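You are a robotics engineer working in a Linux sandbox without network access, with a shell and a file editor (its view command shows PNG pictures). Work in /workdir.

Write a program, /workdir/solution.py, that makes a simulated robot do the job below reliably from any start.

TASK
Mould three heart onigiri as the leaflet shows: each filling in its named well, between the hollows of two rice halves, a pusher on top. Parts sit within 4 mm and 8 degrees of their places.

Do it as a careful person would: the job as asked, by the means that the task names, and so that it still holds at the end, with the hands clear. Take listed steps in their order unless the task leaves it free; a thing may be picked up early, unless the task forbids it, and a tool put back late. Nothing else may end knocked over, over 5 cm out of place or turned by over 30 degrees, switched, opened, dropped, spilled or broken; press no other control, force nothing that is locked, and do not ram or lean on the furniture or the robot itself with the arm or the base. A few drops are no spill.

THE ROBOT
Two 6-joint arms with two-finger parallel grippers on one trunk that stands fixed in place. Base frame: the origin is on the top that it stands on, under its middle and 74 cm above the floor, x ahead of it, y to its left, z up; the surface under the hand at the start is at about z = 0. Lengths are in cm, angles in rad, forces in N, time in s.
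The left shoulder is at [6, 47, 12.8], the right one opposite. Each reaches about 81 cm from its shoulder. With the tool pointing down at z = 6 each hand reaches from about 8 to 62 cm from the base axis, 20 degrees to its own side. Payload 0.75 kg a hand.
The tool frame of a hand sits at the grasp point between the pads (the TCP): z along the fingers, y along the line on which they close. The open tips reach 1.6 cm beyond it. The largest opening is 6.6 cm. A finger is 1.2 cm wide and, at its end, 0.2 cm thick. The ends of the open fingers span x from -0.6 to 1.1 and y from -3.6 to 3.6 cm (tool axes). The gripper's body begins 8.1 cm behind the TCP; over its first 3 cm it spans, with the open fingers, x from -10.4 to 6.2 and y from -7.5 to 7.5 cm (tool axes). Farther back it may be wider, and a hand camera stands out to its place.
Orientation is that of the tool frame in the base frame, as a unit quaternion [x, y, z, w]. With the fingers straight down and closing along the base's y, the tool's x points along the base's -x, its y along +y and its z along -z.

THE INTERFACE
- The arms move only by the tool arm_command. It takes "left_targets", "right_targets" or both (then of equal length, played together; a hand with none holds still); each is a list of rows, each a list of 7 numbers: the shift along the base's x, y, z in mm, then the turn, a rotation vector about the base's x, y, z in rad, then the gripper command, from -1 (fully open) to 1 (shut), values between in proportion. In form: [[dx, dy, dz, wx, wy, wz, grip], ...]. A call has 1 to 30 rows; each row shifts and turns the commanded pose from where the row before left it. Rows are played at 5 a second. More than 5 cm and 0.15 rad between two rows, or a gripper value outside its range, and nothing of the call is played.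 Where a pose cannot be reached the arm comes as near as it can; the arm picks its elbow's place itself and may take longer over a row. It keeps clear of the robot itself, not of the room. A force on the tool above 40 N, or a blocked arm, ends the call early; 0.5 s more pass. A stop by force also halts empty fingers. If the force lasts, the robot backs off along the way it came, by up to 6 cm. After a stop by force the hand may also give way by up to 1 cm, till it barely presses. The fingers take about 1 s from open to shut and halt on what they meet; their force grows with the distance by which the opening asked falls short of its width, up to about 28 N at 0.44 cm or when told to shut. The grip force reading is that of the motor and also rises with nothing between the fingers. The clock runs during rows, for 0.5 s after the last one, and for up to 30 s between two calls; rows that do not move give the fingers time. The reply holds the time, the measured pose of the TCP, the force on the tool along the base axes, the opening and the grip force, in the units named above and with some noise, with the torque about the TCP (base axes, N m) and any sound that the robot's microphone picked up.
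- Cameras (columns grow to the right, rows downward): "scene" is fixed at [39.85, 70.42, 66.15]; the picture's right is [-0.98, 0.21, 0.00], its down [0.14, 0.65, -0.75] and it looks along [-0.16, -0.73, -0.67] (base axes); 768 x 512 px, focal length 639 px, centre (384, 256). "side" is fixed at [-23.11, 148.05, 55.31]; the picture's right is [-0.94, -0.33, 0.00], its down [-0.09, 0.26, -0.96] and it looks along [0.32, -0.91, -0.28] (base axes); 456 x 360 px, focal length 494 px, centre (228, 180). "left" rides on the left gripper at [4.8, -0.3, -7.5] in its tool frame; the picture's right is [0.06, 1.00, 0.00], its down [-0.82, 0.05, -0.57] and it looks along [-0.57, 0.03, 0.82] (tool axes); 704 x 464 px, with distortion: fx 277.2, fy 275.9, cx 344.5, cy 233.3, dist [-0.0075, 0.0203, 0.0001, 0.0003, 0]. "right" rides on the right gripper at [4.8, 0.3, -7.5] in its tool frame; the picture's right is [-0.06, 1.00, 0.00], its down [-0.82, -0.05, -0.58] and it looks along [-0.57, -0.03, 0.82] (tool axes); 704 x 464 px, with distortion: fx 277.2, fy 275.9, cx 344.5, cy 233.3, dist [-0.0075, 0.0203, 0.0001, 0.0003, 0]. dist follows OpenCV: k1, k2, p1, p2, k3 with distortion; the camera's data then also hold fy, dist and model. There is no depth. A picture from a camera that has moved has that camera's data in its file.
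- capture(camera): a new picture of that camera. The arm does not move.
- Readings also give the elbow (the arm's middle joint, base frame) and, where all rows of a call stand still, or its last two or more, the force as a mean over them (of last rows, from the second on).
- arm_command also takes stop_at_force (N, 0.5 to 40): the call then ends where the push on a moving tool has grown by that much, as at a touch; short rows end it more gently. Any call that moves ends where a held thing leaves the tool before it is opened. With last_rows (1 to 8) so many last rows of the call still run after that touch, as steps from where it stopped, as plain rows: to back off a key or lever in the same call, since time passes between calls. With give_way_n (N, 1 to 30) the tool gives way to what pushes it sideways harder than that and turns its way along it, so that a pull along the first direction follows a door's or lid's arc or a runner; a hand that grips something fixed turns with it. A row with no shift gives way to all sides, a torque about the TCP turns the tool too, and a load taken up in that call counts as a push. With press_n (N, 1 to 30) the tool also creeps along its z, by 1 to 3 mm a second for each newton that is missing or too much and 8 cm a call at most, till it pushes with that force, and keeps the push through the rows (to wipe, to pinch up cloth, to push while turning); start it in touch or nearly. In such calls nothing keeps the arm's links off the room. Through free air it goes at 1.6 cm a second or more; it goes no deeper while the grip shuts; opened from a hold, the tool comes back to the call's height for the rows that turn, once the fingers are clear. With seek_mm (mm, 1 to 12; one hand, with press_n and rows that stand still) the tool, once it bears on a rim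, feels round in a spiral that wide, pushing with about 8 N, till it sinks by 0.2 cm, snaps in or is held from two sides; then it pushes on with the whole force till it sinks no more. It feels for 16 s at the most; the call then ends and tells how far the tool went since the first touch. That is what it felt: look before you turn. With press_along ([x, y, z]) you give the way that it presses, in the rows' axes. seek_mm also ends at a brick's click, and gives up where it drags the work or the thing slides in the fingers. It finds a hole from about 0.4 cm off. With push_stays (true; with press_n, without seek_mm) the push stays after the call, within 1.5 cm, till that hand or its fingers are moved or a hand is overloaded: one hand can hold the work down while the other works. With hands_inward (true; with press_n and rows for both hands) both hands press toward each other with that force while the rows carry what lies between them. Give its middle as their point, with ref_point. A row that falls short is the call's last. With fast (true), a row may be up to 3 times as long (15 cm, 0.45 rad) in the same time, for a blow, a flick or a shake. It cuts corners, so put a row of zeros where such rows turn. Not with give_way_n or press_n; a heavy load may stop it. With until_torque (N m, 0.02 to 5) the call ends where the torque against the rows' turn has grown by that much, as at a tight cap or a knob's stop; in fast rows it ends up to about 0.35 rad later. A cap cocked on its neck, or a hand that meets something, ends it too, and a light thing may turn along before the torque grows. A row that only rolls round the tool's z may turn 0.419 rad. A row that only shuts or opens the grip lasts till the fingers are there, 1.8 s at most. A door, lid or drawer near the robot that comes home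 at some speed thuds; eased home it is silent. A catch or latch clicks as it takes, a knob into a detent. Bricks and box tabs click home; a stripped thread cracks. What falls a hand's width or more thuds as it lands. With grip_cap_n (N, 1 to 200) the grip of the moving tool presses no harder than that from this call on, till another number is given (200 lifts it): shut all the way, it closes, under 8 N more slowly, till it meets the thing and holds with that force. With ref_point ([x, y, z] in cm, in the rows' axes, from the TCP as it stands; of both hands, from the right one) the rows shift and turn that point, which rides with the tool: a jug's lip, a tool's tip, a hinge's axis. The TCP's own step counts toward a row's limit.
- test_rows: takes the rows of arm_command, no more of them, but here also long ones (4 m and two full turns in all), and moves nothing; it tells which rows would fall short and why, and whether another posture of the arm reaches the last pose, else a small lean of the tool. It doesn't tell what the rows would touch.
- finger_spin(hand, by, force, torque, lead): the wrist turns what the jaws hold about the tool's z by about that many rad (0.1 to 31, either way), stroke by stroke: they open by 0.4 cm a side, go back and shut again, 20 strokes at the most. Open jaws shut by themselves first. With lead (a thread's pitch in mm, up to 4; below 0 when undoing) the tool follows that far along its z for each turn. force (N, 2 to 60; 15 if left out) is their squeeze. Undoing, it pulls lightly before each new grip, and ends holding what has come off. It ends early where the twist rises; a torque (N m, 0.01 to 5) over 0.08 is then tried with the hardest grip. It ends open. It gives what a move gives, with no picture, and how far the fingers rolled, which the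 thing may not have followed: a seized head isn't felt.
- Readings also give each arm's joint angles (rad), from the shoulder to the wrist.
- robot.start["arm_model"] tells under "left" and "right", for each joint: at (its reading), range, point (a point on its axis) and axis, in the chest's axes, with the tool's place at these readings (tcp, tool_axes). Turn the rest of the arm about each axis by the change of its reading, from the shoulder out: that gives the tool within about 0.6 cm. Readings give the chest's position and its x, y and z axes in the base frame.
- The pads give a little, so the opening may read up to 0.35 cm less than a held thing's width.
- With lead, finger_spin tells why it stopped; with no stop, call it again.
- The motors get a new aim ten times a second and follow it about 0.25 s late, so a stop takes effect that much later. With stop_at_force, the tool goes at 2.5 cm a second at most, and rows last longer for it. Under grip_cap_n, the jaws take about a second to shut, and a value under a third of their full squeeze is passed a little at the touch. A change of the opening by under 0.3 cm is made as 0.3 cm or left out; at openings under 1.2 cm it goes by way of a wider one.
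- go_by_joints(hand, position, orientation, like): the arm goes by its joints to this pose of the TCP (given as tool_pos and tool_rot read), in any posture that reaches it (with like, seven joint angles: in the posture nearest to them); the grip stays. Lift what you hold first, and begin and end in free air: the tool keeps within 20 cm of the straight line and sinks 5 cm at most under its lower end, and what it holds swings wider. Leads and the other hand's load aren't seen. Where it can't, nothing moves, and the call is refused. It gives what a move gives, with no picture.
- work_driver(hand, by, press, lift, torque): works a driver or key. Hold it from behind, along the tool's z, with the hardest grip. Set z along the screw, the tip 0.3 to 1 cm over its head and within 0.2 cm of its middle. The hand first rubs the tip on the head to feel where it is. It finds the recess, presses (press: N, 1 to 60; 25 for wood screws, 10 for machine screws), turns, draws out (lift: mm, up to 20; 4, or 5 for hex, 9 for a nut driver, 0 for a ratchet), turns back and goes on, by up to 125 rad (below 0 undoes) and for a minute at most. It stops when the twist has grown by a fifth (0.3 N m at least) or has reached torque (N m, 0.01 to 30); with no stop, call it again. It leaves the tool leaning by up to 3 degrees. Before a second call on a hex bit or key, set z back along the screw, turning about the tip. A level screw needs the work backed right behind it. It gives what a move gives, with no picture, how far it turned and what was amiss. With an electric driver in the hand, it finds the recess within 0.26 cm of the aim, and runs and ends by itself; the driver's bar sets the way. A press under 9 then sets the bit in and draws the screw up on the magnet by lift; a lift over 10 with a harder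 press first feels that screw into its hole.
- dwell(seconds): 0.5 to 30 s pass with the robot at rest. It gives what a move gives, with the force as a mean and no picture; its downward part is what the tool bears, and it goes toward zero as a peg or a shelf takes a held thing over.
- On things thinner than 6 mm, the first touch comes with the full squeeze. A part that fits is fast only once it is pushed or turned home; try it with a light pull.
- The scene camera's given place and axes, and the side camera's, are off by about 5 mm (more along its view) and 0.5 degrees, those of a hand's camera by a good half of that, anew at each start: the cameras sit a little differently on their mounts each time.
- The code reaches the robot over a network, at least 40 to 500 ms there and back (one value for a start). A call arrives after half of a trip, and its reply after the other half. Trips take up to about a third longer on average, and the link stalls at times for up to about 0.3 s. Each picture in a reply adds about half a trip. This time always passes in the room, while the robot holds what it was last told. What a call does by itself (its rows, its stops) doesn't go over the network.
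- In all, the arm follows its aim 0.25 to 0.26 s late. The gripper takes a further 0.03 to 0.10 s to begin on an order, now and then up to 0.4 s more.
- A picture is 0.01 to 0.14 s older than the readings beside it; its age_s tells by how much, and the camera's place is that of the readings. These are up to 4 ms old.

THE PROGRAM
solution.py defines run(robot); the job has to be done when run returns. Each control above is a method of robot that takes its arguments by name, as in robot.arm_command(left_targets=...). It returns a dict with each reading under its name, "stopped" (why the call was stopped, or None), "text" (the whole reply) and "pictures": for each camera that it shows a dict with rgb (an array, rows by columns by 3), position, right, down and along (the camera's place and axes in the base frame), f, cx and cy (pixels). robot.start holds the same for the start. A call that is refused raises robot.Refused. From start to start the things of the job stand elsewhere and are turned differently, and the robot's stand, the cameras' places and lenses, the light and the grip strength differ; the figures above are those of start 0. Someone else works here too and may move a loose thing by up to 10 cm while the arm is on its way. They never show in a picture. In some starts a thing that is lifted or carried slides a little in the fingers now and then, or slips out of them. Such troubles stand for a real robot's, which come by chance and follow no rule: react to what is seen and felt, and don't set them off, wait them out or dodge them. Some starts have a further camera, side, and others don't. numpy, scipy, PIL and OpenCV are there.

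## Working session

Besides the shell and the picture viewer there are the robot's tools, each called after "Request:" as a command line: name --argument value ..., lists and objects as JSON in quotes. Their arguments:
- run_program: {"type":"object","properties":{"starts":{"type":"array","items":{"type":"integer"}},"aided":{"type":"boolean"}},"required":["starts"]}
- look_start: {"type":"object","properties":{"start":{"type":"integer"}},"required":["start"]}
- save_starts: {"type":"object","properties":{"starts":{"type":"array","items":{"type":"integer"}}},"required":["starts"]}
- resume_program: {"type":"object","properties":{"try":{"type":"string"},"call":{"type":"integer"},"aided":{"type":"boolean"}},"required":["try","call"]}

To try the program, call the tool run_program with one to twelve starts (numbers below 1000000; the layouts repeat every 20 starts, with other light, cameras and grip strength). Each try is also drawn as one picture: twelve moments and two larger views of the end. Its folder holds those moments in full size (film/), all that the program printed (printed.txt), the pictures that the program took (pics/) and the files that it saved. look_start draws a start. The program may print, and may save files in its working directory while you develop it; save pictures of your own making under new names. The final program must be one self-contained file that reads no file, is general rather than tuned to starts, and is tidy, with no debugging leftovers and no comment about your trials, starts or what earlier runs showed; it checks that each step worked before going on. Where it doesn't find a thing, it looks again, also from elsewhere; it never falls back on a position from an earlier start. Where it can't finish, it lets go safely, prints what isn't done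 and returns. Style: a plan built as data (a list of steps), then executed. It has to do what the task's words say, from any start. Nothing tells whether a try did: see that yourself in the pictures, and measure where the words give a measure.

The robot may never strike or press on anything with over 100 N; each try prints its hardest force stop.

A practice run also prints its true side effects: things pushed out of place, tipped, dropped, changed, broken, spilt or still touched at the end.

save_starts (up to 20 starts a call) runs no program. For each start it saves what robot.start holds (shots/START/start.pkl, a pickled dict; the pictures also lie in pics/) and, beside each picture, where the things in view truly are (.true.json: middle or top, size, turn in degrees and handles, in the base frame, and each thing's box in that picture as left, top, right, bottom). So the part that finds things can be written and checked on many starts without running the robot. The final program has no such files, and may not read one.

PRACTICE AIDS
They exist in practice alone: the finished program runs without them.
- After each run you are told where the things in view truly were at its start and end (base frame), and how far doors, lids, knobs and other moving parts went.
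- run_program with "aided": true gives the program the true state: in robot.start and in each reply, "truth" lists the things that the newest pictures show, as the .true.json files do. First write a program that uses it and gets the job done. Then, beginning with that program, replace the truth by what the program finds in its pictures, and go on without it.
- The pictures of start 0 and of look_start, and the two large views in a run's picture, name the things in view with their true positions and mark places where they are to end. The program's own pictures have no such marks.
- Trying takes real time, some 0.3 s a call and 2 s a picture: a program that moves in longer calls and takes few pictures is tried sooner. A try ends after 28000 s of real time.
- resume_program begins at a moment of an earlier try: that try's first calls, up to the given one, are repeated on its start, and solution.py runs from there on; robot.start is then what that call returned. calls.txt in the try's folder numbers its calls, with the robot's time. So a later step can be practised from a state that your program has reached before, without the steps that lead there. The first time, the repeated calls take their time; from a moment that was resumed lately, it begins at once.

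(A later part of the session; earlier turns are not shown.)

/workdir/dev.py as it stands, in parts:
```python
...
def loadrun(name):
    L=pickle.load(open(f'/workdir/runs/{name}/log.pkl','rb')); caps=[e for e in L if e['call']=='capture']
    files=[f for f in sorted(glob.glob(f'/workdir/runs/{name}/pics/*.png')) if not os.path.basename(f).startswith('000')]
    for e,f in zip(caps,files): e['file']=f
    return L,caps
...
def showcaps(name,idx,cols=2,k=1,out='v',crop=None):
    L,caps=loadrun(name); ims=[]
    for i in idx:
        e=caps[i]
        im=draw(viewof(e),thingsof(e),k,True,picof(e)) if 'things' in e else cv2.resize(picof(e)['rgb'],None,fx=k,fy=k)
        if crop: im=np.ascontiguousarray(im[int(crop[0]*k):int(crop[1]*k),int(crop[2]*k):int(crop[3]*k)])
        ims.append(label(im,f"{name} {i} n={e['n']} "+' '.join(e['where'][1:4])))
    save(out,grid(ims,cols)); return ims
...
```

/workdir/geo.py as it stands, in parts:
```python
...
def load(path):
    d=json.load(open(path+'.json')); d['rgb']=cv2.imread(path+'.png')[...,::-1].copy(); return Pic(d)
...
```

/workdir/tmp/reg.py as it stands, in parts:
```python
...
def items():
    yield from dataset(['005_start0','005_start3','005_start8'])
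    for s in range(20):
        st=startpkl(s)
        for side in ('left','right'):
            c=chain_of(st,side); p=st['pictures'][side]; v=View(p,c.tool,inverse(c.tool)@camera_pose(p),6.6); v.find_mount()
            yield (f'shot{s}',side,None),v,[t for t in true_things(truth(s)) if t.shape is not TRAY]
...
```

```bash
cd /workdir && cat src/d_chain.py src/e_hand.py
```

```text
# ---------------------------------------------------------------- kinematics

JOINTS = [0, 1, 3, 4, 5, 6]


class Chain:
    """The six joints of one arm: base, shoulder, elbow, forearm roll, wrist bend, hand roll."""

    def __init__(self, model, chest):
        self.home = np.array(model["at"])[JOINTS]
        self.limits = np.array(model["range"])[JOINTS].T
        self.points = apply(chest, np.array(model["point"])[JOINTS])
        self.axes = unit(np.array(model["axis"])[JOINTS]) @ chest[:3, :3].T
        axes = Rotation.from_matrix(np.array(model["tool_axes"]).T).as_matrix()
        self.tool = chest @ frame(model["tcp"], axes)
        self.shoulder, self.elbow, self.wrist = self.points[[1, 2, 4]]
        self.wrist_in_tool = apply(inverse(self.tool), self.wrist)

    def links(self, posture):
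        pose, poses = np.eye(4), []
        for axis, point, angle in zip(self.axes, self.points, posture - self.home):
            spin = turn(axis * angle)
            pose = pose @ frame(point - spin @ point, spin)
            poses.append(pose)
        return poses

    def pose(self, posture):
        return self.links(posture)[-1] @ self.tool

    def jacobian(self, posture):
        links = self.links(posture)
        axes = np.array([link[:3, :3] @ axis for link, axis in zip(links, self.axes)])
        points = np.array([apply(link, point) for link, point in zip(links, self.points)])
        return np.c_[np.cross(axes, (links[-1] @ self.tool)[:3, 3] - points), axes].T

    def stretch(self, pose):
        """The wrist's distance from the shoulder with the tool at this pose."""
        return length(apply(pose, self.wrist_in_tool) - self.shoulder)

    def solve(self, pose):
        """The posture for a tool pose, with the elbow up and the wrist bent down."""
        base, shoulder, elbow, roll, bend, hand = self.axes
        upper, fore = self.shoulder - self.elbow, self.wrist - self.elbow
        reach, wanted = self.wrist - self.shoulder, apply(pose, self.wrist_in_tool) - self.shoulder
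        cosine = (upper @ upper + fore @ fore - wanted @ wanted) / (2 * length(upper) * length(fore))
        inner = angle_about(elbow, upper, fore)
        steps = [angle_about(base, reach, wanted), 0, np.arccos(np.clip(cosine, -1, 1))]
        steps[2] = np.sign(inner) * steps[2] - inner
        steps[1] = angle_about(shoulder, turn(elbow * steps[2]) @ fore - upper,
                               turn(-base * steps[0]) @ wanted)
        arm = turn(base * steps[0]) @ turn(shoulder * steps[1]) @ turn(elbow * steps[2])
        rest = arm.T @ pose[:3, :3] @ self.tool[:3, :3].T
        steps.append(angle_about(roll, hand, rest @ hand))
        rest = turn(-roll * steps[3]) @ rest
        steps.append(angle_about(bend, hand, rest @ hand))
        steps.append(angle_about(hand, bend, turn(-bend * steps[4]) @ rest @ bend))
        return wrapped(self.home + steps)

    def slack(self, posture):
        """How far the nearest joint is from the end of its range."""
        return min((posture - self.limits[0]).min(), (self.limits[1] - posture).min())


# ---------------------------------------------------------------- the hand, its grips and its room

def lattice(*spans):
    ticks = [np.linspace(low, high, count) for low, high, count in spans]
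    return np.stack(np.meshgrid(*ticks), -1).reshape(-1, 3)


HAND_BODY = np.vstack([lattice((-10.4, 6.2, 8), (-3, 3, 3), (-12, -8.1, 2)),
                       lattice((-4, 3, 3), (-7.5, 7.5, 7), (-11, -8.1, 2)),
                       lattice((-2.5, 2, 2), (-6, 6, 5), (-6, -4, 2)),
                       lattice((-3.5, 3.5, 2), (-3.5, 3.5, 2), (-23, -14, 3))])
TIP, PAD = np.array([-0.22, 0, 1.8]), np.array([0.2, 0, 1.55])
WIDE_OPEN = 6.6
LEAFLET_FOOT, LEAFLET_LEAN, LEAFLET_SPAN = 50.0, 0.56, (-29, 25)
POLE = np.array([0, 2])


def fingers(opening):
    """Points along the outer edges of both fingers, in the tool frame."""
    up = np.linspace(0, 3.6, 13)
    return np.vstack([np.c_[x, sign * (opening / 2 + 0.17 + 0.47 * up), TIP[2] - up]
                      for sign in (-1, 1) for x in (-0.22 - 0.38 * up, 0.83 + 0.19 * up)])


def pointing(heading, tilt):
    """Tool axes with the camera towards the heading and the tips leaning that way."""
    return turn(Z * heading) @ turn(-Y * tilt) @ np.diag([1.0, -1.0, -1.0])


def heading_of(pose):
    return np.arctan2(-pose[0, 1], pose[1, 1]) + np.pi


def distance_to(things, points):
    """How near any of the points comes to any of the things."""
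    nearest = np.inf
    for thing in things:
        local = apply(inverse(thing.pose), points)
        if thing.shape is MOULD:
            aside = length(np.maximum(abs(local - WELLS["salmon"])[:, :2] - (10.7, 3.1), 0))
        else:
            aside = np.maximum(length(local[:, :2]) - 1.2 * thing.shape.radius, 0)
        above = np.maximum(local[:, 2] - thing.shape.height, 0)
        nearest = min(nearest, np.hypot(aside, above).min())
    return nearest


def room_around(pose, things):
    """The free space round the hand's body: to the trays, leaflet, camera pole and things."""
    points = apply(pose, HAND_BODY)
    x, y, z = points.T
    leaflet = np.maximum((LEAFLET_FOOT + LEAFLET_LEAN * z - x) / np.hypot(1, LEAFLET_LEAN),
                         np.maximum(LEAFLET_SPAN[0] - y, y - LEAFLET_SPAN[1]) + 1.5)
    return min(z.min() - TRAY.height, leaflet.min(), length(points[:, :2] - POLE).min() - 7,
               distance_to(things, points))


def strain(chain, pose, things):
    """0 for an easy pose, rising as reach, joint range or room run out, infinite beyond them."""
    posture = chain.solve(pose)
    reserves = np.array([(58.8 - chain.stretch(pose)) / 5.5, (chain.slack(posture) - 0.1) / 0.25,
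                         (posture[4] - 0.25) / 0.35, (room_around(pose, things) - 1.0) / 2.0])
    return np.inf if reserves.min() < 0 else 4 * np.sum(np.maximum(1 - reserves, 0) ** 2)


Pinch = namedtuple("Pinch", "centre heading width cost")
Handling = namedtuple("Handling", "pinches tips opening force")


def heart_pinches():
    normal = arc(FLANK, FLANK, 1)[0]
    half = LOBE[0] * normal[0]
    centre = LOBE * [-1, 1, 1] + half * normal
    flanks = [Pinch(centre * [sign, 1, 1], sign * FLANK + side, 2 * (half + LOBE_RADIUS), 0)
              for sign in (1, -1) for side in (np.pi / 2, -np.pi / 2)]
    return flanks + [Pinch(np.zeros(3), heading, 4.7, 2) for heading in (0, np.pi)]


def round_pinches(width):
    return [Pinch(np.zeros(3), deg(heading), width, 0) for heading in range(0, 360, 15)]


HANDLING = {id(RICE): Handling(heart_pinches(), 0.95, WIDE_OPEN, 4),
            id(FILLING): Handling(round_pinches(1.7), 0.6, 3.6, 3),
            id(PUSHER): Handling(round_pinches(2.5), 2.5, 4.6, 8)}
RELEASE = 0.7


def grip_pose(pinch, tilt, tips):
    """The tool's pose in the frame of the part that it pinches with its tips at that height."""
    axes = pointing(pinch.heading, tilt)
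    x, y, _ = pinch.centre - axes @ PAD
    return frame((x, y, tips - axes[2] @ TIP), axes)


def release_height(grip, width, seat):
    """How low a held part gets over its seat in a well before the fingers near the mould."""
    points = apply(grip, fingers(width + RELEASE))
    wall, outward = heart(0.15)
    nearest = length(points[:, None, :2] - wall[:, :2]).argmin(1)
    inside = ((wall[nearest] - points) * outward[nearest]).sum(1) > 0.2
    return max(seat, (np.where(inside, WELL_FLOOR + RICE_HEIGHT, RIM) + 0.2 - points[:, 2]).max())
```

```bash
cd /workdir && cat src/f_arm.py src/h_job.py
```

```text
# ---------------------------------------------------------------- one arm

class Trouble(Exception):
    """A move or a check did not go as it should."""


PLAY = np.array([0.005, 0.042, 0.018, 0.007, 0.011, 0.006])
TOLERANCE = np.array([0.04, 0.04, 0.08, deg(0.8), deg(0.8), deg(0.6)])
HAND_DOUBT = np.array([0, 0, 0.8, deg(4), deg(4), 0])


def glide(start, goal, spin=0.0):
    """Poses from start to goal that turn about the vertical by spin on the way."""
    step = gap(frame(goal[:3, 3], turn(-Z * spin) @ goal[:3, :3]), start)
    count = int(max(length(step[:3]) / 3.5, (length(step[3:]) + abs(spin)) / 0.125)) + 1
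    return [moved(moved(start, step * k / count), np.r_[0, 0, 0, Z * spin * k / count])
            for k in range(1, count + 1)]


class Arm:
    """Steers one arm joint by joint, so that each joint's sag and play can be made up for.

    `posture` is what the motors read, `aim` what they were last told, and `offset` how far the
    pictures show the tool to lie from where it is read.
    """

    def __init__(self, robot, side):
        self.robot, self.side = robot, side
        start = robot.start
        axes = Rotation.from_matrix(np.array(start["chest axes"]).T).as_matrix()
        self.chain = Chain(start["arm_model"][side], frame(start["chest position"], axes))
        self.posture, self.aim = self.chain.home, self.chain.home
        self.sag, self.play, self.way = np.zeros(6), PLAY.copy(), np.zeros(6)
        self.offset, self.doubt = np.zeros(6), HAND_DOUBT
        self.nominal_mount = inverse(self.chain.tool) @ camera_pose(start["pictures"][side])
        self.mount = self.nominal_mount
        self.grip, self.opening = -1.0, start[side + "_grip_width"]
        self.outward = np.sign(self.chain.shoulder[1])

    @property
    def tool(self):
        return moved(self.chain.pose(self.posture), self.offset)

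    def posture_for(self, pose):
        return self.chain.solve(moved(pose, -self.offset))

    def send(self, aims, **options):
        """Plays the postures as rows and takes the readings."""
        rows = []
        for aim in aims:
            size = gap(self.chain.pose(aim), self.chain.pose(self.aim))
            count = int(max(length(size[:3]) / 4.7, length(size[3:]) / 0.143)) + 1
            poses = [self.chain.pose(q) for q in np.linspace(self.aim, aim, count + 1)]
            rows += [[*(gap(b, a) * [10, 10, 10, 1, 1, 1]).tolist(), self.grip]
                     for a, b in zip(poses, poses[1:])]
            self.aim = aim
        for first in range(0, len(rows), 30):
            options[self.side + "_targets"] = rows[first:first + 30]
            reply = self.robot.arm_command(**options)
            self.opening = reply[self.side + "_grip_width"]
            self.posture = np.array(reply[self.side + "_joint angles"])[JOINTS]
            if reply["stopped"]:
                self.aim, self.doubt = self.posture, HAND_DOUBT
                raise Trouble(f"the {self.side} arm stopped: {reply['stopped']}")

    def follow(self, postures):
        """Moves through the postures, each joint led by its sag and half its play."""
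        before, former_way = self.posture, self.way
        aims, reached, aim = [], self.posture, self.aim
        for posture in postures:
            moving = abs(posture - reached) > 0.0005
            self.way = np.where(moving, np.sign(posture - reached), self.way)
            reached = np.where(moving, posture, reached)
            aim = np.where(moving, posture - self.sag + self.way * self.play / 2, aim)
            aims.append(aim)
        self.send(aims + aims[-1:])
        travel = length(self.posture - before)
        self.doubt = np.minimum(self.doubt + HAND_DOUBT * travel, HAND_DOUBT)
        surprise = np.where(reached != before, self.posture - reached, 0)
        growth = np.where((self.way == -former_way) & (travel < 0.15), -self.way * surprise, 0)
        growth = np.clip(self.play + growth, 0.3 * PLAY, 1.6 * PLAY) - self.play
        self.play = self.play + growth
        self.sag = self.sag + surprise + self.way * growth / 2

    def settle(self, goal, tries=4):
        """Brings the tool to a pose nearby; shoulder and elbow rest where the others will do."""
        for _ in range(tries):
            error = gap(goal, self.tool) / TOLERANCE
            if abs(error).max() < 1:
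                return
            jacobian = self.chain.jacobian(self.posture) / TOLERANCE[:, None]
            posture = self.posture_for(goal)
            for used in ([1, 0, 0, 1, 1, 1], [1, 1, 0, 1, 1, 1]):
                step = np.linalg.lstsq(jacobian * used, error, rcond=None)[0]
                if abs(error).max() < 12 and abs(jacobian @ step - error).max() < 0.7:
                    posture = self.posture + step * used
                    break
            count = int(length(gap(goal, self.tool)[:3]) / 1.0) + 1
            self.follow(np.linspace(self.posture, posture, count + 1)[1:])

    def routes(self, goal, height):
        """Ways up to that height, across and down, which turn the hand at different places."""
        start = self.tool
        up, over = (raised(pose, max(height - pose[2, 3], 0)) for pose in (start, goal))
        spin = wrapped(heading_of(goal) - heading_of(start))
        hub = np.array([30, 24 * self.outward, max(up[2, 3], over[2, 3])])
        for place in (None, up[:3, 3], over[:3, 3], hub):
            first, last = (pose if place is None else frame(place, pose[:3, :3])
                           for pose in (up, over))
            for way_round in (spin, spin - np.copysign(2 * np.pi, spin)):
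                yield (glide(start, up) + glide(up, first) + glide(first, last, way_round)
                       + glide(last, over) + glide(over, goal))

    def travel(self, goal, height, things):
        """Goes to a far pose by the easiest route; what the hand holds stays level."""
        best, least = None, np.inf
        for route in self.routes(goal, height):
            postures = np.array([self.posture] + [self.posture_for(pose) for pose in route])
            if len(route) / 30 < least and abs(np.diff(postures, axis=0)).max() < 0.6:
                away = [pose for pose in route if length(gap(pose, self.tool)[:2]) > 1
                        or length(gap(pose, self.tool)[3:]) > 0.1] or [goal]
                cost = len(route) / 30 + max(strain(self.chain, pose, things) for pose in away)
                if cost < least:
                    best, least = postures, cost
        if best is None:
            raise Trouble(f"the {self.side} arm has no free way")
        self.follow(best[1:][np.r_[abs(np.diff(best[:-1], axis=0)).max(1) > 1e-4, True]])

    def set_opening(self, opening):
        self.grip = float(np.clip(1 - 2 * opening / WIDE_OPEN, -1, 1))
        self.send([self.aim] * 2)

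    def squeeze(self, force):
        self.grip = 1.0
        self.send([self.aim] * 4, grip_cap_n=force)

    def look(self):
        picture = self.robot.capture(camera=self.side)["pictures"][self.side]
        self.posture = self.chain.solve(camera_pose(picture) @ inverse(self.nominal_mount))
        return View(picture, self.tool, self.mount, self.opening)

    def fit(self, view, spreads, others=(), reaches=(8, 5, 3, 2.5)):
        """Fits things to a picture just taken, and learns the tool's true height and lean."""
        self.doubt = view.fit(spreads, self.doubt + 0.06 * HAND_DOUBT, others, reaches)[0]
        self.offset = gap(view.tool, self.chain.pose(self.posture))


# ---------------------------------------------------------------- the job

Step = namedtuple("Step", "part well side seat")
Grasp = namedtuple("Grasp", "part pinch pose release")

UPPER_SEAT = WELL_FLOOR + RICE_HEIGHT
PLAN = ([Step("lower half", well, "left", WELL_FLOOR) for well in WELLS]
        + [Step(well, well, "right", UPPER_SEAT - HOLLOW_DEPTH) for well in WELLS]
        + [Step("upper half", well, "left", UPPER_SEAT) for well in WELLS]
        + [Step("pusher", well, "right", UPPER_SEAT + RICE_HEIGHT) for well in WELLS])

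ON_SUPPORT = np.array([1.0, 1.0, 0, 0, 0, 0.2])
IN_HAND = np.array([0.2, 0.2, 0.2, 0.06, 0.06, 0.06])
SEEN = 0.45


class Job:
    def __init__(self, robot):
        self.robot = robot
        self.arms = {side: Arm(robot, side) for side in ("left", "right")}
        self.mould, self.loose, self.seated = None, [], []
        self.held, self.in_hand = None, None

    def obstacles(self, but=None):
        for thing, local in self.seated:
            thing.pose = self.mould.pose @ local
        things = self.loose + [self.mould] + [thing for thing, _ in self.seated]
        return [thing for thing in things if thing not in (None, but, self.held)]

    def travel(self, arm, goal, but=None):
        top = max([RIM] + [thing.at[2] + thing.shape.height for thing in self.obstacles()])
        below = TIP[2] if self.held is None else arm.tool[2, 3] - self.held.at[2]
        arm.travel(goal, top + below + 2.0, self.obstacles(but))

    def park(self, arm):
        self.travel(arm, frame((25, 42 * arm.outward, 18), pointing(np.pi, 0)))

    def well(self, step, height):
        return self.mould.pose @ frame(WELLS[step.well] + Z * height)

    def choose(self, step):
        """The part and the grip that are easiest both on the tray and at the well."""
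        chain, best, least = self.arms[step.side].chain, None, np.inf
        parts = [thing for thing in self.loose if thing.name == step.part]
        handling, everything = HANDLING[id(parts[0].shape)], self.obstacles()
        for pinch in handling.pinches:
            for tilt in deg(np.arange(5, 41, 5)):
                pose = grip_pose(pinch, tilt, handling.tips)
                release = release_height(pose, pinch.width, step.seat)
                place = self.well(step, release) @ pose
                cost = pinch.cost + (tilt / 0.35) ** 2 + 3 * (release - step.seat) + max(
                    strain(chain, raised(place, up), everything) for up in (0, 5))
                for part in parts if cost < least else ():
                    others, pick = self.obstacles(part), part.pose @ pose
                    beside = distance_to(others, apply(pick, fingers(handling.opening)))
                    total = cost + strain(chain, pick, others) + 10 * max(0.8 - beside, 0)
                    if total < least:
                        best, least = Grasp(part, pinch, pose, release), total
        return best

    def sight_part(self, arm, part, radius):
        view = arm.look()
        others = self.obstacles(part)
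        before = part.at.copy()
        view.search(part, others, radius, deg([-12, -6, 0, 6, 12]) if radius > 1 else (0,))
        spreads = {part: ON_SUPPORT}
        for thing in self.loose:
            if thing is not part and length(thing.at - before) < 14:
                thing.pose = frame(part.at - before) @ thing.pose
                view.outline(thing, view.solids([part]))
                if thing.shown > 0.4:
                    view.search(thing, [part], 1.2, deg([-6, 0, 6]))
                    spreads[thing] = ON_SUPPORT
        arm.fit(view, spreads, [thing for thing in others if thing not in spreads])
        if part.support < SEEN:
            raise Trouble(f"the {part} is not where it was")

    def sight_held(self, arm, view):
        self.held.pose = view.tool @ self.in_hand
        view.fit({self.held: IN_HAND}, np.zeros(6))
        self.in_hand = inverse(view.tool) @ self.held.pose

    def sight_mould(self, arm, radius):
        view = arm.look()
        if self.held:
            self.sight_held(arm, view)
        others = self.obstacles(self.mould) + [self.held] * bool(self.held)
        if radius:
            view.search(self.mould, others, radius, deg([-6, -3, 0, 3, 6]))
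            arm.fit(view, {self.mould: ON_SUPPORT}, others, (16, 10, 6))
            if self.held:
                self.held.pose = view.tool @ self.in_hand
        arm.fit(view, {self.mould: ON_SUPPORT}, others)
        if self.held:
            self.held.pose = view.tool @ self.in_hand
        if self.mould.support < SEEN:
            raise Trouble("the mould is not where it was")

    def pick(self, arm, grasp):
        part, handling = grasp.part, HANDLING[id(grasp.part.shape)]
        arm.set_opening(handling.opening)
        self.travel(arm, raised(part.pose @ grasp.pose, 7), part)
        self.sight_part(arm, part, 3.0)
        arm.settle(raised(part.pose @ grasp.pose, 2.2), 2)
        self.sight_part(arm, part, 0.8)
        arm.settle(raised(part.pose @ grasp.pose, 0.6), 2)
        arm.settle(part.pose @ grasp.pose)
        self.sight_part(arm, part, 0.3)
        arm.settle(part.pose @ grasp.pose)
        arm.squeeze(handling.force)
        self.sight_part(arm, part, 0.3)
        self.held, self.in_hand = part, inverse(arm.tool) @ part.pose
        self.loose.remove(part)
        arm.settle(raised(arm.tool, 2.5), 1)
        self.sight_held(arm, arm.look())

    def place(self, arm, step, grasp):
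        def goal(up):
            return self.well(step, grasp.release + up) @ inverse(self.in_hand)

        mouth = RIM - grasp.release
        self.travel(arm, goal(mouth + 5))
        self.sight_mould(arm, 3.0)
        arm.settle(goal(mouth + 2), 2)
        self.sight_mould(arm, 0)
        for _ in range(3):
            arm.settle(goal(mouth + 0.5))
            self.sight_mould(arm, 0)
            if abs(gap(goal(mouth + 0.5), arm.tool) / TOLERANCE).max() < 2:
                break
        arm.settle(goal(mouth / 2), 2)
        arm.settle(goal(0))
        self.sight_mould(arm, 0)
        arm.set_opening(arm.opening + RELEASE)
        self.seated.append((self.held, frame(WELLS[step.well] + Z * step.seat)))
        self.held = None
        arm.look()
        arm.settle(raised(arm.tool, 4), 1)
        arm.set_opening(WIDE_OPEN)
        self.sight_mould(arm, 0)

    def calibrate(self, arm):
        view = View(self.robot.start["pictures"][arm.side], arm.tool, arm.mount, arm.opening)
        support = view.find_mount()
        arm.mount = view.mount

    def carry_out(self, plan):
        for arm in self.arms.values():
            self.calibrate(arm)
        self.survey()
        working = None
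        for step in plan:
            arm = self.arms[step.side]
            if arm is not working:
                self.park(self.arms["left" if step.side == "right" else "right"])
                working = arm
            grasp = self.choose(step)
            self.pick(arm, grasp)
            self.place(arm, step, grasp)
        self.park(working)
```

```bash
cd /workdir && cat src/z_debug.py dev.py tmp/t1.py tmp/fake.py
```

```text
# ================================================================ DEBUG
import pickle, time, traceback, copy, sys
np.set_printoptions(precision=2, suppress=True, linewidth=200)
LOG = []
STATE = {}
def shape_of(n): return MOULD if 'mould' in n else TRAY if 'tray' in n else RICE if 'rice' in n else PUSHER if 'pusher' in n else FILLING if 'filling' in n else None
class Spy:
    def __init__(s, robot):
        s.robot = robot; s.start = robot.start; s.Refused = robot.Refused; s.n = 0; s.t = 0; s.truth = robot.start.get('truth')
    def __getattr__(s, name):
        def call(**kw):
            r = getattr(s.robot, name)(**kw); s.n += 1
            s.t = r.get('time_s', s.t)
            if r.get('truth'): s.truth = r['truth']
            f = sys._getframe(1); where = []
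            while f and len(where) < 6: where.append(f'{f.f_code.co_name}'); f = f.f_back
            e = dict(n=s.n, call=name, kw=kw, where=where, t=s.t, r={k: v for k, v in r.items() if k != 'pictures'})
            if name == 'capture': e['pic'] = {k: v for k, v in r['pictures'][kw['camera']].items() if k != 'rgb'}
            if r.get('stopped'): print('STOP', s.n, r['text'][:600])
            LOG.append(e); return r
        return call
def snap(job):
    ths = job.loose + [t for t in (job.mould, job.held) if t] + [t for t, _ in job.seated]
    return [dict(name=t.name, pose=t.pose.copy(), support=t.support, shown=t.shown, held=t is job.held) for t in ths]
def wrap(cls, name, after):
    old = getattr(cls, name)
    def new(self, *a, **k):
        r = None
        try:
            r = old(self, *a, **k); return r
        finally: after(self, r, *a, **k)
    setattr(cls, name, new)
def after_follow(arm, r, postures):
    LOG[-1].update(target=np.array(postures[-1]), posture=arm.posture.copy(), aim=arm.aim.copy(), sag=arm.sag.copy(), play=arm.play.copy(), way=arm.way.copy(), side=arm.side,
                   miss=gap(arm.chain.pose(arm.posture), arm.chain.pose(postures[-1])))
wrap(Arm, 'follow', after_follow)
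def after_settle(arm, r, goal, *a): LOG[-1].setdefault('settled', gap(arm.tool, goal))
wrap(Arm, 'settle', after_settle)
def after_sight(job, r, arm, *a, **k):
    e = [e for e in LOG if e['call'] == 'capture'][-1]
    e.update(things=snap(job), tool=arm.tool, mount=arm.mount, opening=arm.opening, offset=arm.offset.copy(), doubt=arm.doubt.copy(), side=arm.side, in_hand=job.in_hand)
for nm in [n for n in dir(Job) if n.startswith('sight')]: wrap(Job, nm, after_sight)
def after_choose(job, g, step):
    if g: print(job.robot.n, 't=%.0f' % job.robot.t, step.part, step.well, 'from', g.part.at[:2], 'heading %.0f tilt %.0f release %.2f' % (np.degrees(g.pinch.heading), 180 - np.degrees(tilt_of(g.pose)), g.release))
    LOG.append(dict(call='choose', n=job.robot.n, step=tuple(step), grasp=None if g is None else dict(pose=g.pose, release=g.release, heading=g.pinch.heading, part=g.part.pose.copy())))
wrap(Job, 'choose', after_choose)
def after_place(job, r, arm, step, *a):
    T = job.robot.truth
    if not job.robot.start.get('truth'): return
    m = [t for t in T if 'mould' in t['name']]
    if m:
        M = upright(*m[0]['centre'][:2], 0, deg(m[0]['yaw']))
        for t in T:
            p = apply(inverse(M), t['centre']) - WELLS[step.well]
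            if length(p[:2]) < 3 and shape_of(t['name']) not in (MOULD, None): print('    ', t['name'], p, 'yaw', round(np.degrees(wrapped(deg(t['yaw'] - m[0]['yaw'])))), 'tilt', t['tilt'], t['foot_top_z'])
wrap(Job, 'place', after_place)
def true_survey(job, *a):
    job.loose = []
    for t in job.robot.truth:
        s = shape_of(t['name'])
        if s in (None, TRAY): continue
        flip = t['tilt'] > 90
        name = 'mould' if s is MOULD else 'pusher' if s is PUSHER else t['name'].split()[0] if s is FILLING else 'upper half' if flip else 'lower half'
        T = Thing(name, s, upright(*t['centre'][:2], t['foot_top_z'][0], deg(t['yaw'] - 180 * flip)))
        if s is MOULD: job.mould = T
        else: job.loose.append(T)
import json,pickle,time
from core import *
import core
np.set_printoptions(precision=2,suppress=True,linewidth=200)
def nominal(side):
    s=1 if side=='left' else -1
    return frame([4.78,-0.3*s,-7.48],Rotation.from_euler('xyz',[-35.1,0,90-3.42*s],degrees=True).as_matrix())
def loadpic(path):
    d=json.load(open(path+'.json')); d['rgb']=cv2.imread(path+'.png')[...,::-1].copy(); return d
def mkview(pic,side,mount=None,opening=6.6):
    return View(pic,camera_pose(pic)@inverse(nominal(side)),nominal(side) if mount is None else mount,opening)
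def shape_of(n): return MOULD if 'mould' in n else TRAY if 'tray' in n else RICE if 'rice' in n else PUSHER if 'pusher' in n else FILLING if 'filling' in n else None
def true_things(truth):
    out=[]
    for t in truth:
        s=shape_of(t['name'])
        if s is None: continue
        T=Thing(t['name'],s,upright(*t['centre'][:2],t['foot_top_z'][0],deg(t['yaw']-(180 if t['tilt']>90 else 0)))); T.flip=t['tilt']>90; T.true=T.pose.copy(); out.append(T)
    return out
def truth(s): return json.load(open(f'/workdir/shots/{s%20}/pics/000_scene.true.json'))['things']
def draw(v,things,k=2,fingers=False,pic=None):
    im=cv2.resize(np.uint8(np.clip(v.rgb if pic is None else pic['rgb'],0,255)),None,fx=k,fy=k,interpolation=cv2.INTER_CUBIC); sol=v.solids(things)
    for t in things:
        for cue,P,N in v.outline(t,sol):
            for u in v.pixels(P): cv2.circle(im,tuple(int(round(x)) for x in (u+.5)*k-.5),1,(0,255,0) if t.support>0.5 else (0,0,255),-1)
    if fingers:
        for sg in (-1,1): cv2.polylines(im,[np.int32(v.pixels(v.finger(FINGER_BODY,sg))*k)],True,(255,255,0))
    return im
def save(name,rgb): cv2.imwrite('/workdir/tmp/'+name+'.png',np.ascontiguousarray(rgb[...,::-1]))
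def grid(ims,cols):
    ims=list(ims)+[np.zeros_like(ims[0])]*(-len(ims)%cols)
    return np.vstack([np.hstack(ims[i:i+cols]) for i in range(0,len(ims),cols)])
def startpkl(s): return pickle.load(open(f'/workdir/shots/{s%20}/start.pkl','rb'))
def chain_of(st,side):
    return Chain(st['arm_model'][side],frame(st['chest position'],Rotation.from_matrix(np.array(st['chest axes']).T).as_matrix()))
import glob,os
SHAPES={'mould':MOULD,'pusher':PUSHER,'lower half':RICE,'upper half':RICE,'plum':FILLING,'salmon':FILLING,'kelp':FILLING}
def loadrun(name):
    L=pickle.load(open(f'/workdir/runs/{name}/log.pkl','rb')); caps=[e for e in L if e['call']=='capture']
    files=[f for f in sorted(glob.glob(f'/workdir/runs/{name}/pics/*.png')) if not os.path.basename(f).startswith('000')]
    for e,f in zip(caps,files): e['file']=f
    return L,caps
def picof(e):
    p=dict(e['pic']); p['rgb']=cv2.imread(e['file'])[...,::-1].copy(); return p
def viewof(e): return View(picof(e),e['tool'],e['mount'],e['opening'])
def thingsof(e):
    out=[]
    for d in e['things']:
        t=Thing(d['name'],SHAPES[d['name']],d['pose'].copy()); t.support=d['support']; t.held=d['held']; out.append(t)
    return out
def label(im,s): cv2.putText(im,s,(4,16),0,.5,(255,255,0),1,cv2.LINE_AA); return im
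def showcaps(name,idx,cols=2,k=1,out='v',crop=None):
    L,caps=loadrun(name); ims=[]
    for i in idx:
        e=caps[i]
        im=draw(viewof(e),thingsof(e),k,True,picof(e)) if 'things' in e else cv2.resize(picof(e)['rgb'],None,fx=k,fy=k)
        if crop: im=np.ascontiguousarray(im[int(crop[0]*k):int(crop[1]*k),int(crop[2]*k):int(crop[3]*k)])
        ims.append(label(im,f"{name} {i} n={e['n']} "+' '.join(e['where'][1:4])))
    save(out,grid(ims,cols)); return ims
def plots(series,cols=3,w=520,h=360,out='v'):
    ims=[]
    for title,sets in series:
        im=np.full((h,w,3),255,np.uint8); X_=np.concatenate([s[0] for s in sets]); Y_=np.concatenate([s[1] for s in sets])
        x0,x1,y0,y1=X_.min(),X_.max()+1e-9,Y_.min(),Y_.max()+1e-9
        f=lambda x,y:(int(40+(x-x0)/(x1-x0)*(w-50)),int(h-25-(y-y0)/(y1-y0)*(h-50)))
        for t in np.linspace(0,1,5):
            a=f(x0+t*(x1-x0),y0); cv2.line(im,a,(a[0],25),(225,)*3); cv2.putText(im,'%.3g'%(x0+t*(x1-x0)),(a[0]-15,h-8),0,.38,(0,0,0))
            a=f(x0,y0+t*(y1-y0)); cv2.line(im,a,(w-10,a[1]),(225,)*3); cv2.putText(im,'%.3g'%(y0+t*(y1-y0)),(0,a[1]+4),0,.38,(0,0,0))
        for k,s in enumerate(sets):
            c=[(220,0,0),(0,0,220),(0,160,0),(200,120,0),(160,0,160),(0,160,160),(90,90,90)][k%7]; P=[f(x,y) for x,y in zip(s[0],s[1])]
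            for p in P: cv2.circle(im,p,2,c,-1)
            if len(s)>2: cv2.polylines(im,[np.int32(P)],False,c)
        cv2.putText(im,title,(45,16),0,.5,(0,0,0)); ims.append(im)
    save(out,grid(ims,cols))
def torques(c,q,r,side):
    F=np.array(r.get(side+'_mean force',r[side+'_contact_force'])); return c.jacobian(q).T@np.r_[np.array(r[side+'_contact_force'])/100,r[side+'_ft_torque']]
def dataset(runs):
    """(tag, view at the read pose, true static things) for the captures of aided runs"""
    for name in runs:
        L,caps=loadrun(name)
        for i,e in enumerate(caps):
            if 'mount' not in e: continue
            p=picof(e); side=e['side']; st=startpkl(int(name.split('start')[1])); c=chain_of(st,side)
            nom=inverse(c.tool)@camera_pose(st['pictures'][side]) if int(name.split('start')[1])<20 else nominal(side)
            v=View(p,camera_pose(p)@inverse(nom),e['mount'],e['opening'])
            T=true_things([t for t in e['r']['truth'] if 'centre' in t and 'foot_top_z' in t])
            yield (name,i,e),v,[t for t in T if t.shape is not TRAY]
def register(v,T):
    """fit the hand to true things; returns those used"""
    held=[t for t in T if t.at[2]>0.5]; T=[t for t in T if t.at[2]<=0.5]; sol=v.solids(T+held)
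    for t in T: v.outline(t,sol)
    G=sorted([t for t in T if t.shown>0.25 and length(t.at-v.tool[:3,3])<(45 if v.tool[2,3]>17 else 24)],key=lambda t:length(t.at-v.tool[:3,3]))
    if not G: return [],held
    oth=[t for t in T if t not in G]+held
    p0=G[0].pose.copy(); v.search(G,oth,3.5,deg([-12,-9,-6,-3,0,3,6,9,12])); back=p0@inverse(G[0].pose); v.tool=back@v.tool
    for t in G: t.pose=t.true.copy()
    v.fit({t:np.array([.03,.03,0,0,0,.005]) for t in G},np.array([1,1,1,.08,.08,.08]),oth,(18,14,10,7,5,3,3,2.5))
    return G,oth
Job.survey = true_survey
def run(robot):
    t0 = time.time()
    try: Job(Spy(robot)).carry_out(PLAN[:6])
    except Exception: traceback.print_exc(file=sys.stdout)
    pickle.dump(LOG, open('log.pkl', 'wb')); print('real', time.time() - t0)
# dry run of planning without the simulator
import sys; sys.path.insert(0,'/workdir')
import solution as S, numpy as np, pickle, json, time
class Fake:
    Refused=RuntimeError
    def __init__(s,k):
        s.start=pickle.load(open(f'/workdir/shots/{k}/start.pkl','rb')); s.start['truth']=json.load(open(f'/workdir/shots/{k}/pics/000_scene.true.json'))['things']
for k in map(int,sys.argv[1:]):
    job=S.Job(S.Spy(Fake(k))); S.true_survey(job); rows=[0]
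    def follow(arm,postures): arm.posture=np.array(postures[-1]); rows.append(len(postures))
    S.Arm.follow=follow; working=None
    for step in S.PLAN:
        t=time.time(); arm=job.arms[step.side]
        if arm is not working: job.park(job.arms['left' if step.side=='right' else 'right']); working=arm
        g=job.choose(step)
        job.travel(arm,S.raised(g.part.pose@g.pose,7),g.part); arm.posture=arm.posture_for(S.raised(g.part.pose@g.pose,2.5)); job.held=g.part; job.loose.remove(g.part); g.part.pose=S.raised(g.part.pose,2.5)
        job.travel(arm,job.well(step,S.RIM+5)@g.pose); arm.posture=arm.posture_for(job.well(step,g.release+4)@g.pose)
        job.seated.append((job.held,S.frame(S.WELLS[step.well]+S.Z*step.seat))); job.held=None
        print('      rows',rows[-2:],arm.posture,'%.1f s'%(time.time()-t))
    job.park(arm)
```

View /workdir/start0/pics/000_scene.png

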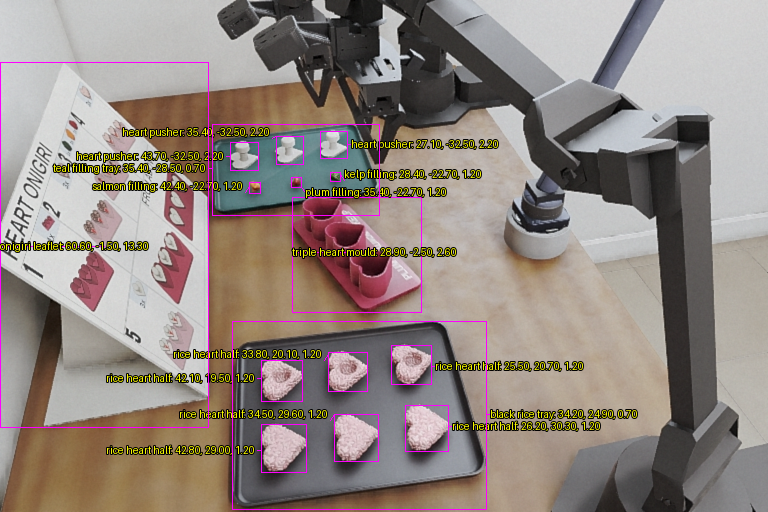

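View /workdir/tmp/leaf.png

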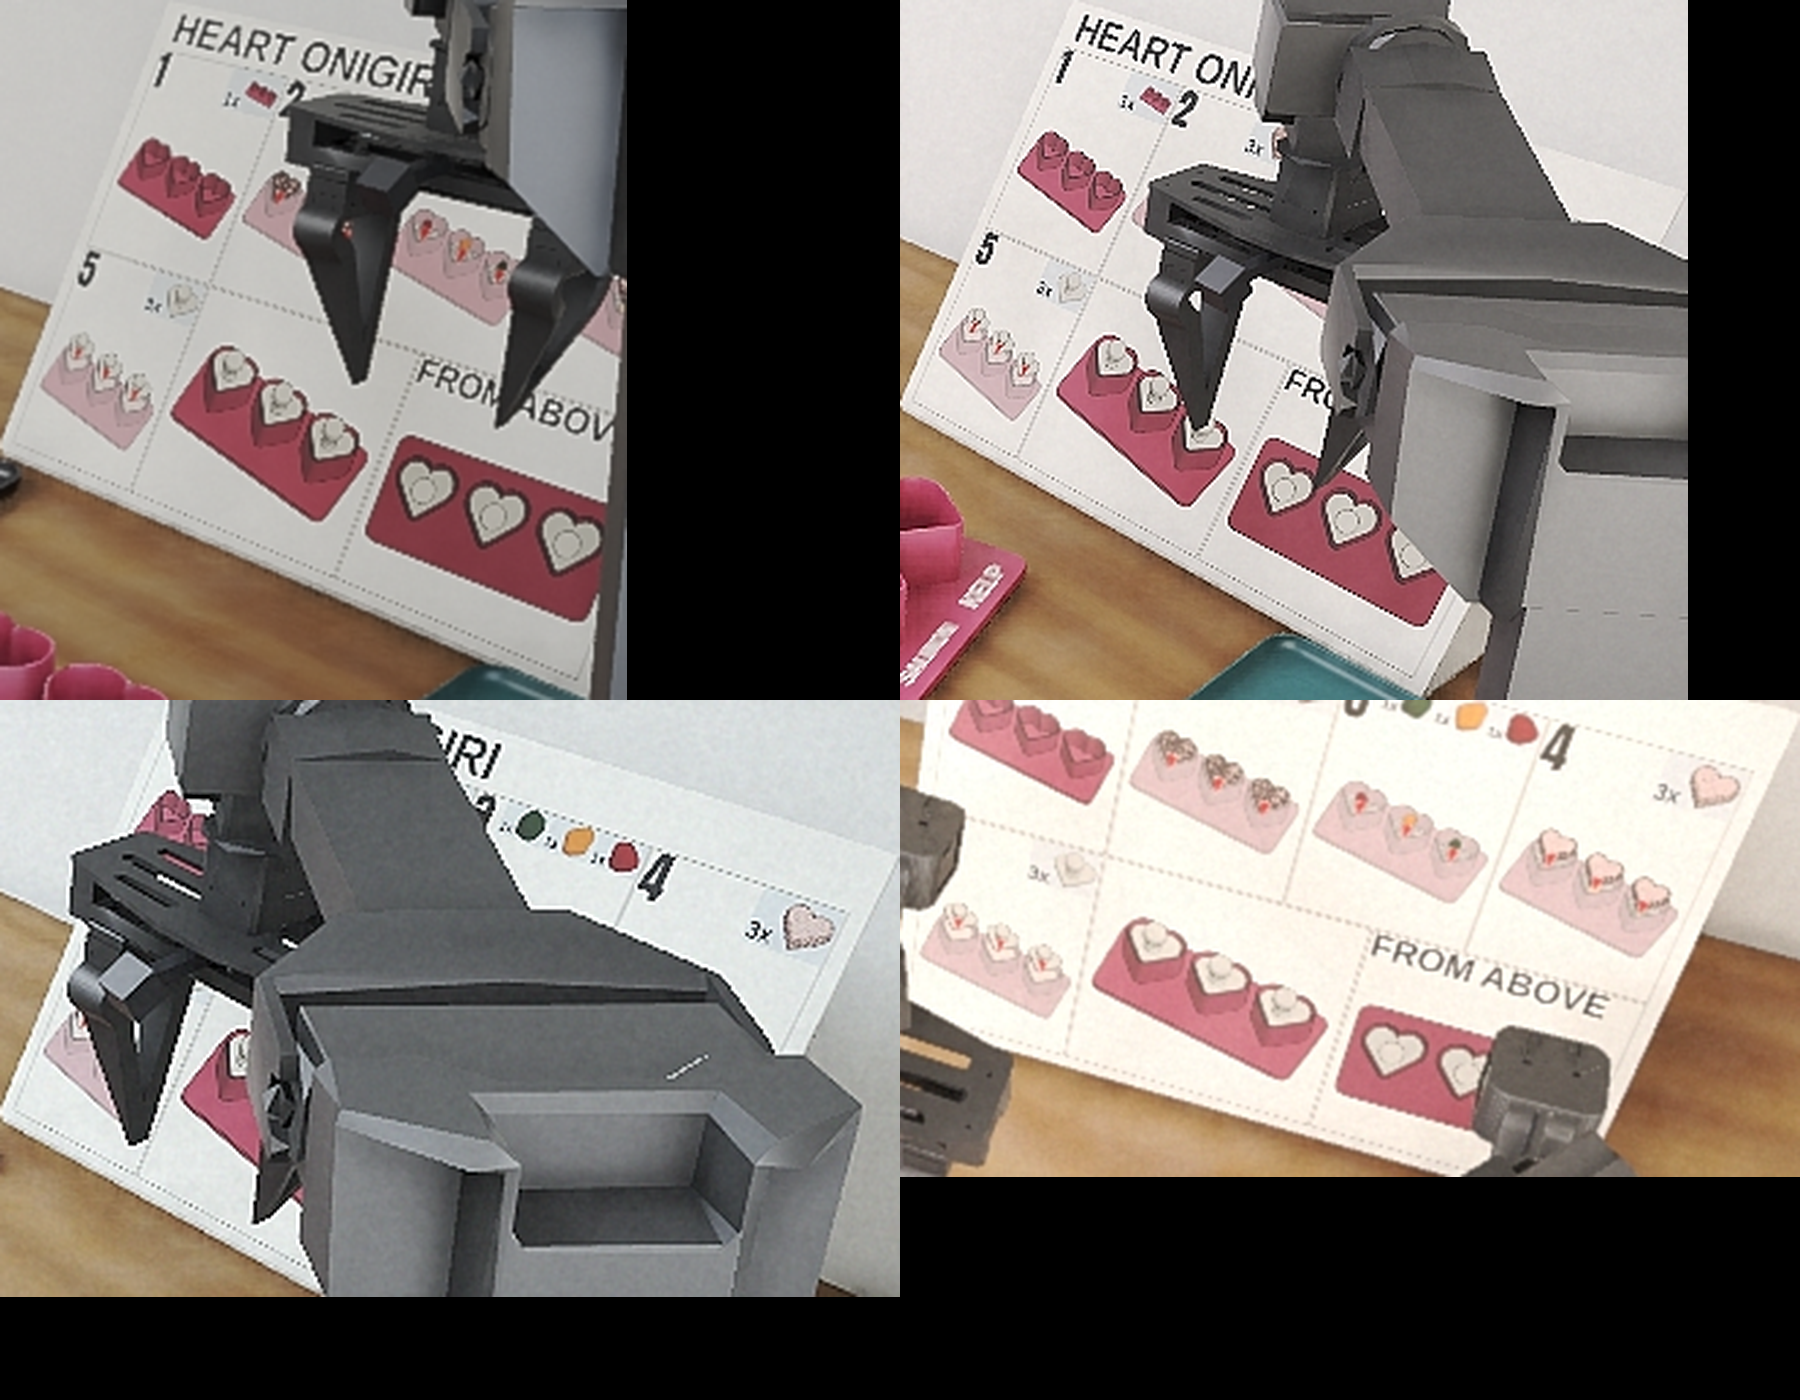

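```bash
cd /workdir && ls runs/005_start0 runs/005_start0/pics | head -80; cat shots/0/pics/000_scene.true.json | python3 -c "
import json,sys
for t in json.load(sys.stdin)['things']: print({k:v for k,v in t.items() if k!='box'})"
```

```text
runs/005_start0:
calls.txt
film
film.png
log.pkl
pics
printed.txt
solution.py

runs/005_start0/pics:
000_left.json
000_left.png
000_right.json
000_right.png
000_scene.json
000_scene.png
000_side.json
000_side.png
005_left.json
005_left.png
008_left.json
008_left.png
016_left.json
016_left.png
019_left.json
019_left.png
021_left.json
021_left.png
023_left.json
023_left.png
027_left.json
027_left.png
033_left.json
033_left.png
038_left.json
038_left.png
047_left.json
047_left.png
049_left.json
049_left.png
052_left.json
052_left.png
056_left.json
056_left.png
060_left.json
060_left.png
{'name': 'triple heart mould', 'centre': [28.9, -2.5, 2.6], 'size': [23.2, 10.4, 5.1], 'yaw': -70.0, 'tilt': 0, 'foot_top_z': [0.0, 5.1]}
{'name': 'rice heart half', 'centre': [25.5, 20.7, 1.2], 'size': [5.5, 4.9, 1.6], 'yaw': -90.0, 'tilt': 0, 'foot_top_z': [0.4, 2.0]}
{'name': 'rice heart half', 'centre': [26.2, 30.3, 1.2], 'size': [5.5, 4.9, 1.6], 'yaw': 81.0, 'tilt': 180, 'foot_top_z': [0.4, 2.0]}
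{'name': 'plum filling', 'centre': [35.4, -22.7, 1.2], 'size': [1.8, 1.7, 1.6], 'yaw': -90.0, 'tilt': 0, 'foot_top_z': [0.4, 2.0]}
{'name': 'heart pusher', 'centre': [27.1, -32.5, 2.2], 'size': [5.5, 4.9, 3.6], 'yaw': -96.0, 'tilt': 0, 'foot_top_z': [0.4, 4.0]}
{'name': 'rice heart half', 'centre': [33.8, 20.1, 1.2], 'size': [5.5, 4.9, 1.6], 'yaw': -99.0, 'tilt': 0, 'foot_top_z': [0.4, 2.0]}
{'name': 'rice heart half', 'centre': [34.5, 29.6, 1.2], 'size': [5.5, 4.9, 1.6], 'yaw': 88.0, 'tilt': 180, 'foot_top_z': [0.4, 2.0]}
{'name': 'salmon filling', 'centre': [42.4, -22.7, 1.2], 'size': [1.8, 1.7, 1.6], 'yaw': -90.0, 'tilt': 0, 'foot_top_z': [0.4, 2.0]}
{'name': 'heart pusher', 'centre': [35.4, -32.5, 2.2], 'size': [5.5, 4.9, 3.6], 'yaw': -87.0, 'tilt': 0, 'foot_top_z': [0.4, 4.0]}
{'name': 'rice heart half', 'centre': [42.1, 19.5, 1.2], 'size': [5.5, 4.9, 1.6], 'yaw': -92.0, 'tilt': 0, 'foot_top_z': [0.4, 2.0]}
{'name': 'rice heart half', 'centre': [42.8, 29.0, 1.2], 'size': [5.5, 4.9, 1.6], 'yaw': 90.0, 'tilt': 180, 'foot_top_z': [0.4, 2.0]}
{'name': 'kelp filling', 'centre': [28.4, -22.7, 1.2], 'size': [1.8, 1.7, 1.6], 'yaw': -90.0, 'tilt': 0, 'foot_top_z': [0.4, 2.0]}
{'name': 'heart pusher', 'centre': [43.7, -32.5, 2.2], 'size': [5.5, 4.9, 3.6], 'yaw': -83.0, 'tilt': 0, 'foot_top_z': [0.4, 4.0]}
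{'name': 'teal filling tray', 'centre': [35.4, -28.5, 0.7], 'size': [23.0, 28.0, 1.3], 'yaw': -90.0, 'tilt': 0, 'foot_top_z': [0.0, 1.3]}
{'name': 'black rice tray', 'centre': [34.2, 24.9, 0.7], 'size': [23.0, 28.0, 1.3], 'yaw': -94.0, 'tilt': 0, 'foot_top_z': [0.0, 1.3]}
{'name': 'onigiri leaflet', 'centre': [60.6, -1.5, 13.3], 'size': [42.0, 19.3, 26.5], 'yaw': -91.0, 'tilt': 0, 'foot_top_z': [0.0, 26.5]}
```

```bash
cd /workdir && python3 -c "
from dev import *
L,caps=loadrun('005_start8')
print(len(caps))
for i,e in enumerate(caps): print(i,e['n'],e['where'][1:4])
showcaps('005_start8',[0,1,3,4,5,6,7,8,9,10,11,12],cols=3,k=1)
" | head -70
```

```text
45
0 4 ['sight_part', 'new', 'pick']
1 7 ['sight_part', 'new', 'pick']
2 14 ['sight_part', 'new', 'pick']
3 20 ['sight_part', 'new', 'pick']
4 22 ['pick', 'carry_out', 'run']
5 24 ['sight_mould', 'new', 'place']
6 27 ['sight_mould', 'new', 'place']
7 32 ['sight_mould', 'new', 'place']
8 37 ['sight_mould', 'new', 'place']
9 42 ['sight_mould', 'new', 'place']
10 49 ['sight_mould', 'new', 'place']
11 51 ['place', 'new', 'carry_out']
12 54 ['sight_mould', 'new', 'place']
13 57 ['sight_part', 'new', 'pick']
14 60 ['sight_part', 'new', 'pick']
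15 67 ['sight_part', 'new', 'pick']
16 73 ['sight_part', 'new', 'pick']
17 75 ['pick', 'carry_out', 'run']
18 77 ['sight_mould', 'new', 'place']
19 80 ['sight_mould', 'new', 'place']
20 84 ['sight_mould', 'new', 'place']
21 89 ['sight_mould', 'new', 'place']
22 92 ['sight_mould', 'new', 'place']
23 99 ['sight_mould', 'new', 'place']
24 101 ['place', 'new', 'carry_out']
25 104 ['sight_mould', 'new', 'place']
26 107 ['sight_part', 'new', 'pick']
27 110 ['sight_part', 'new', 'pick']
28 117 ['sight_part', 'new', 'pick']
29 122 ['sight_part', 'new', 'pick']
30 124 ['pick', 'carry_out', 'run']
31 126 ['sight_mould', 'new', 'place']
32 129 ['sight_mould', 'new', 'place']
33 133 ['sight_mould', 'new', 'place']
34 138 ['sight_mould', 'new', 'place']
35 143 ['sight_mould', 'new', 'place']
36 148 ['sight_mould', 'new', 'place']
37 150 ['place', 'new', 'carry_out']
38 153 ['sight_mould', 'new', 'place']
39 158 ['sight_part', 'new', 'pick']
40 161 ['sight_part', 'new', 'pick']
41 165 ['sight_part', 'new', 'pick']
42 171 ['sight_part', 'new', 'pick']
43 173 ['pick', 'carry_out', 'run']
44 175 ['sight_mould', 'new', 'place']
```

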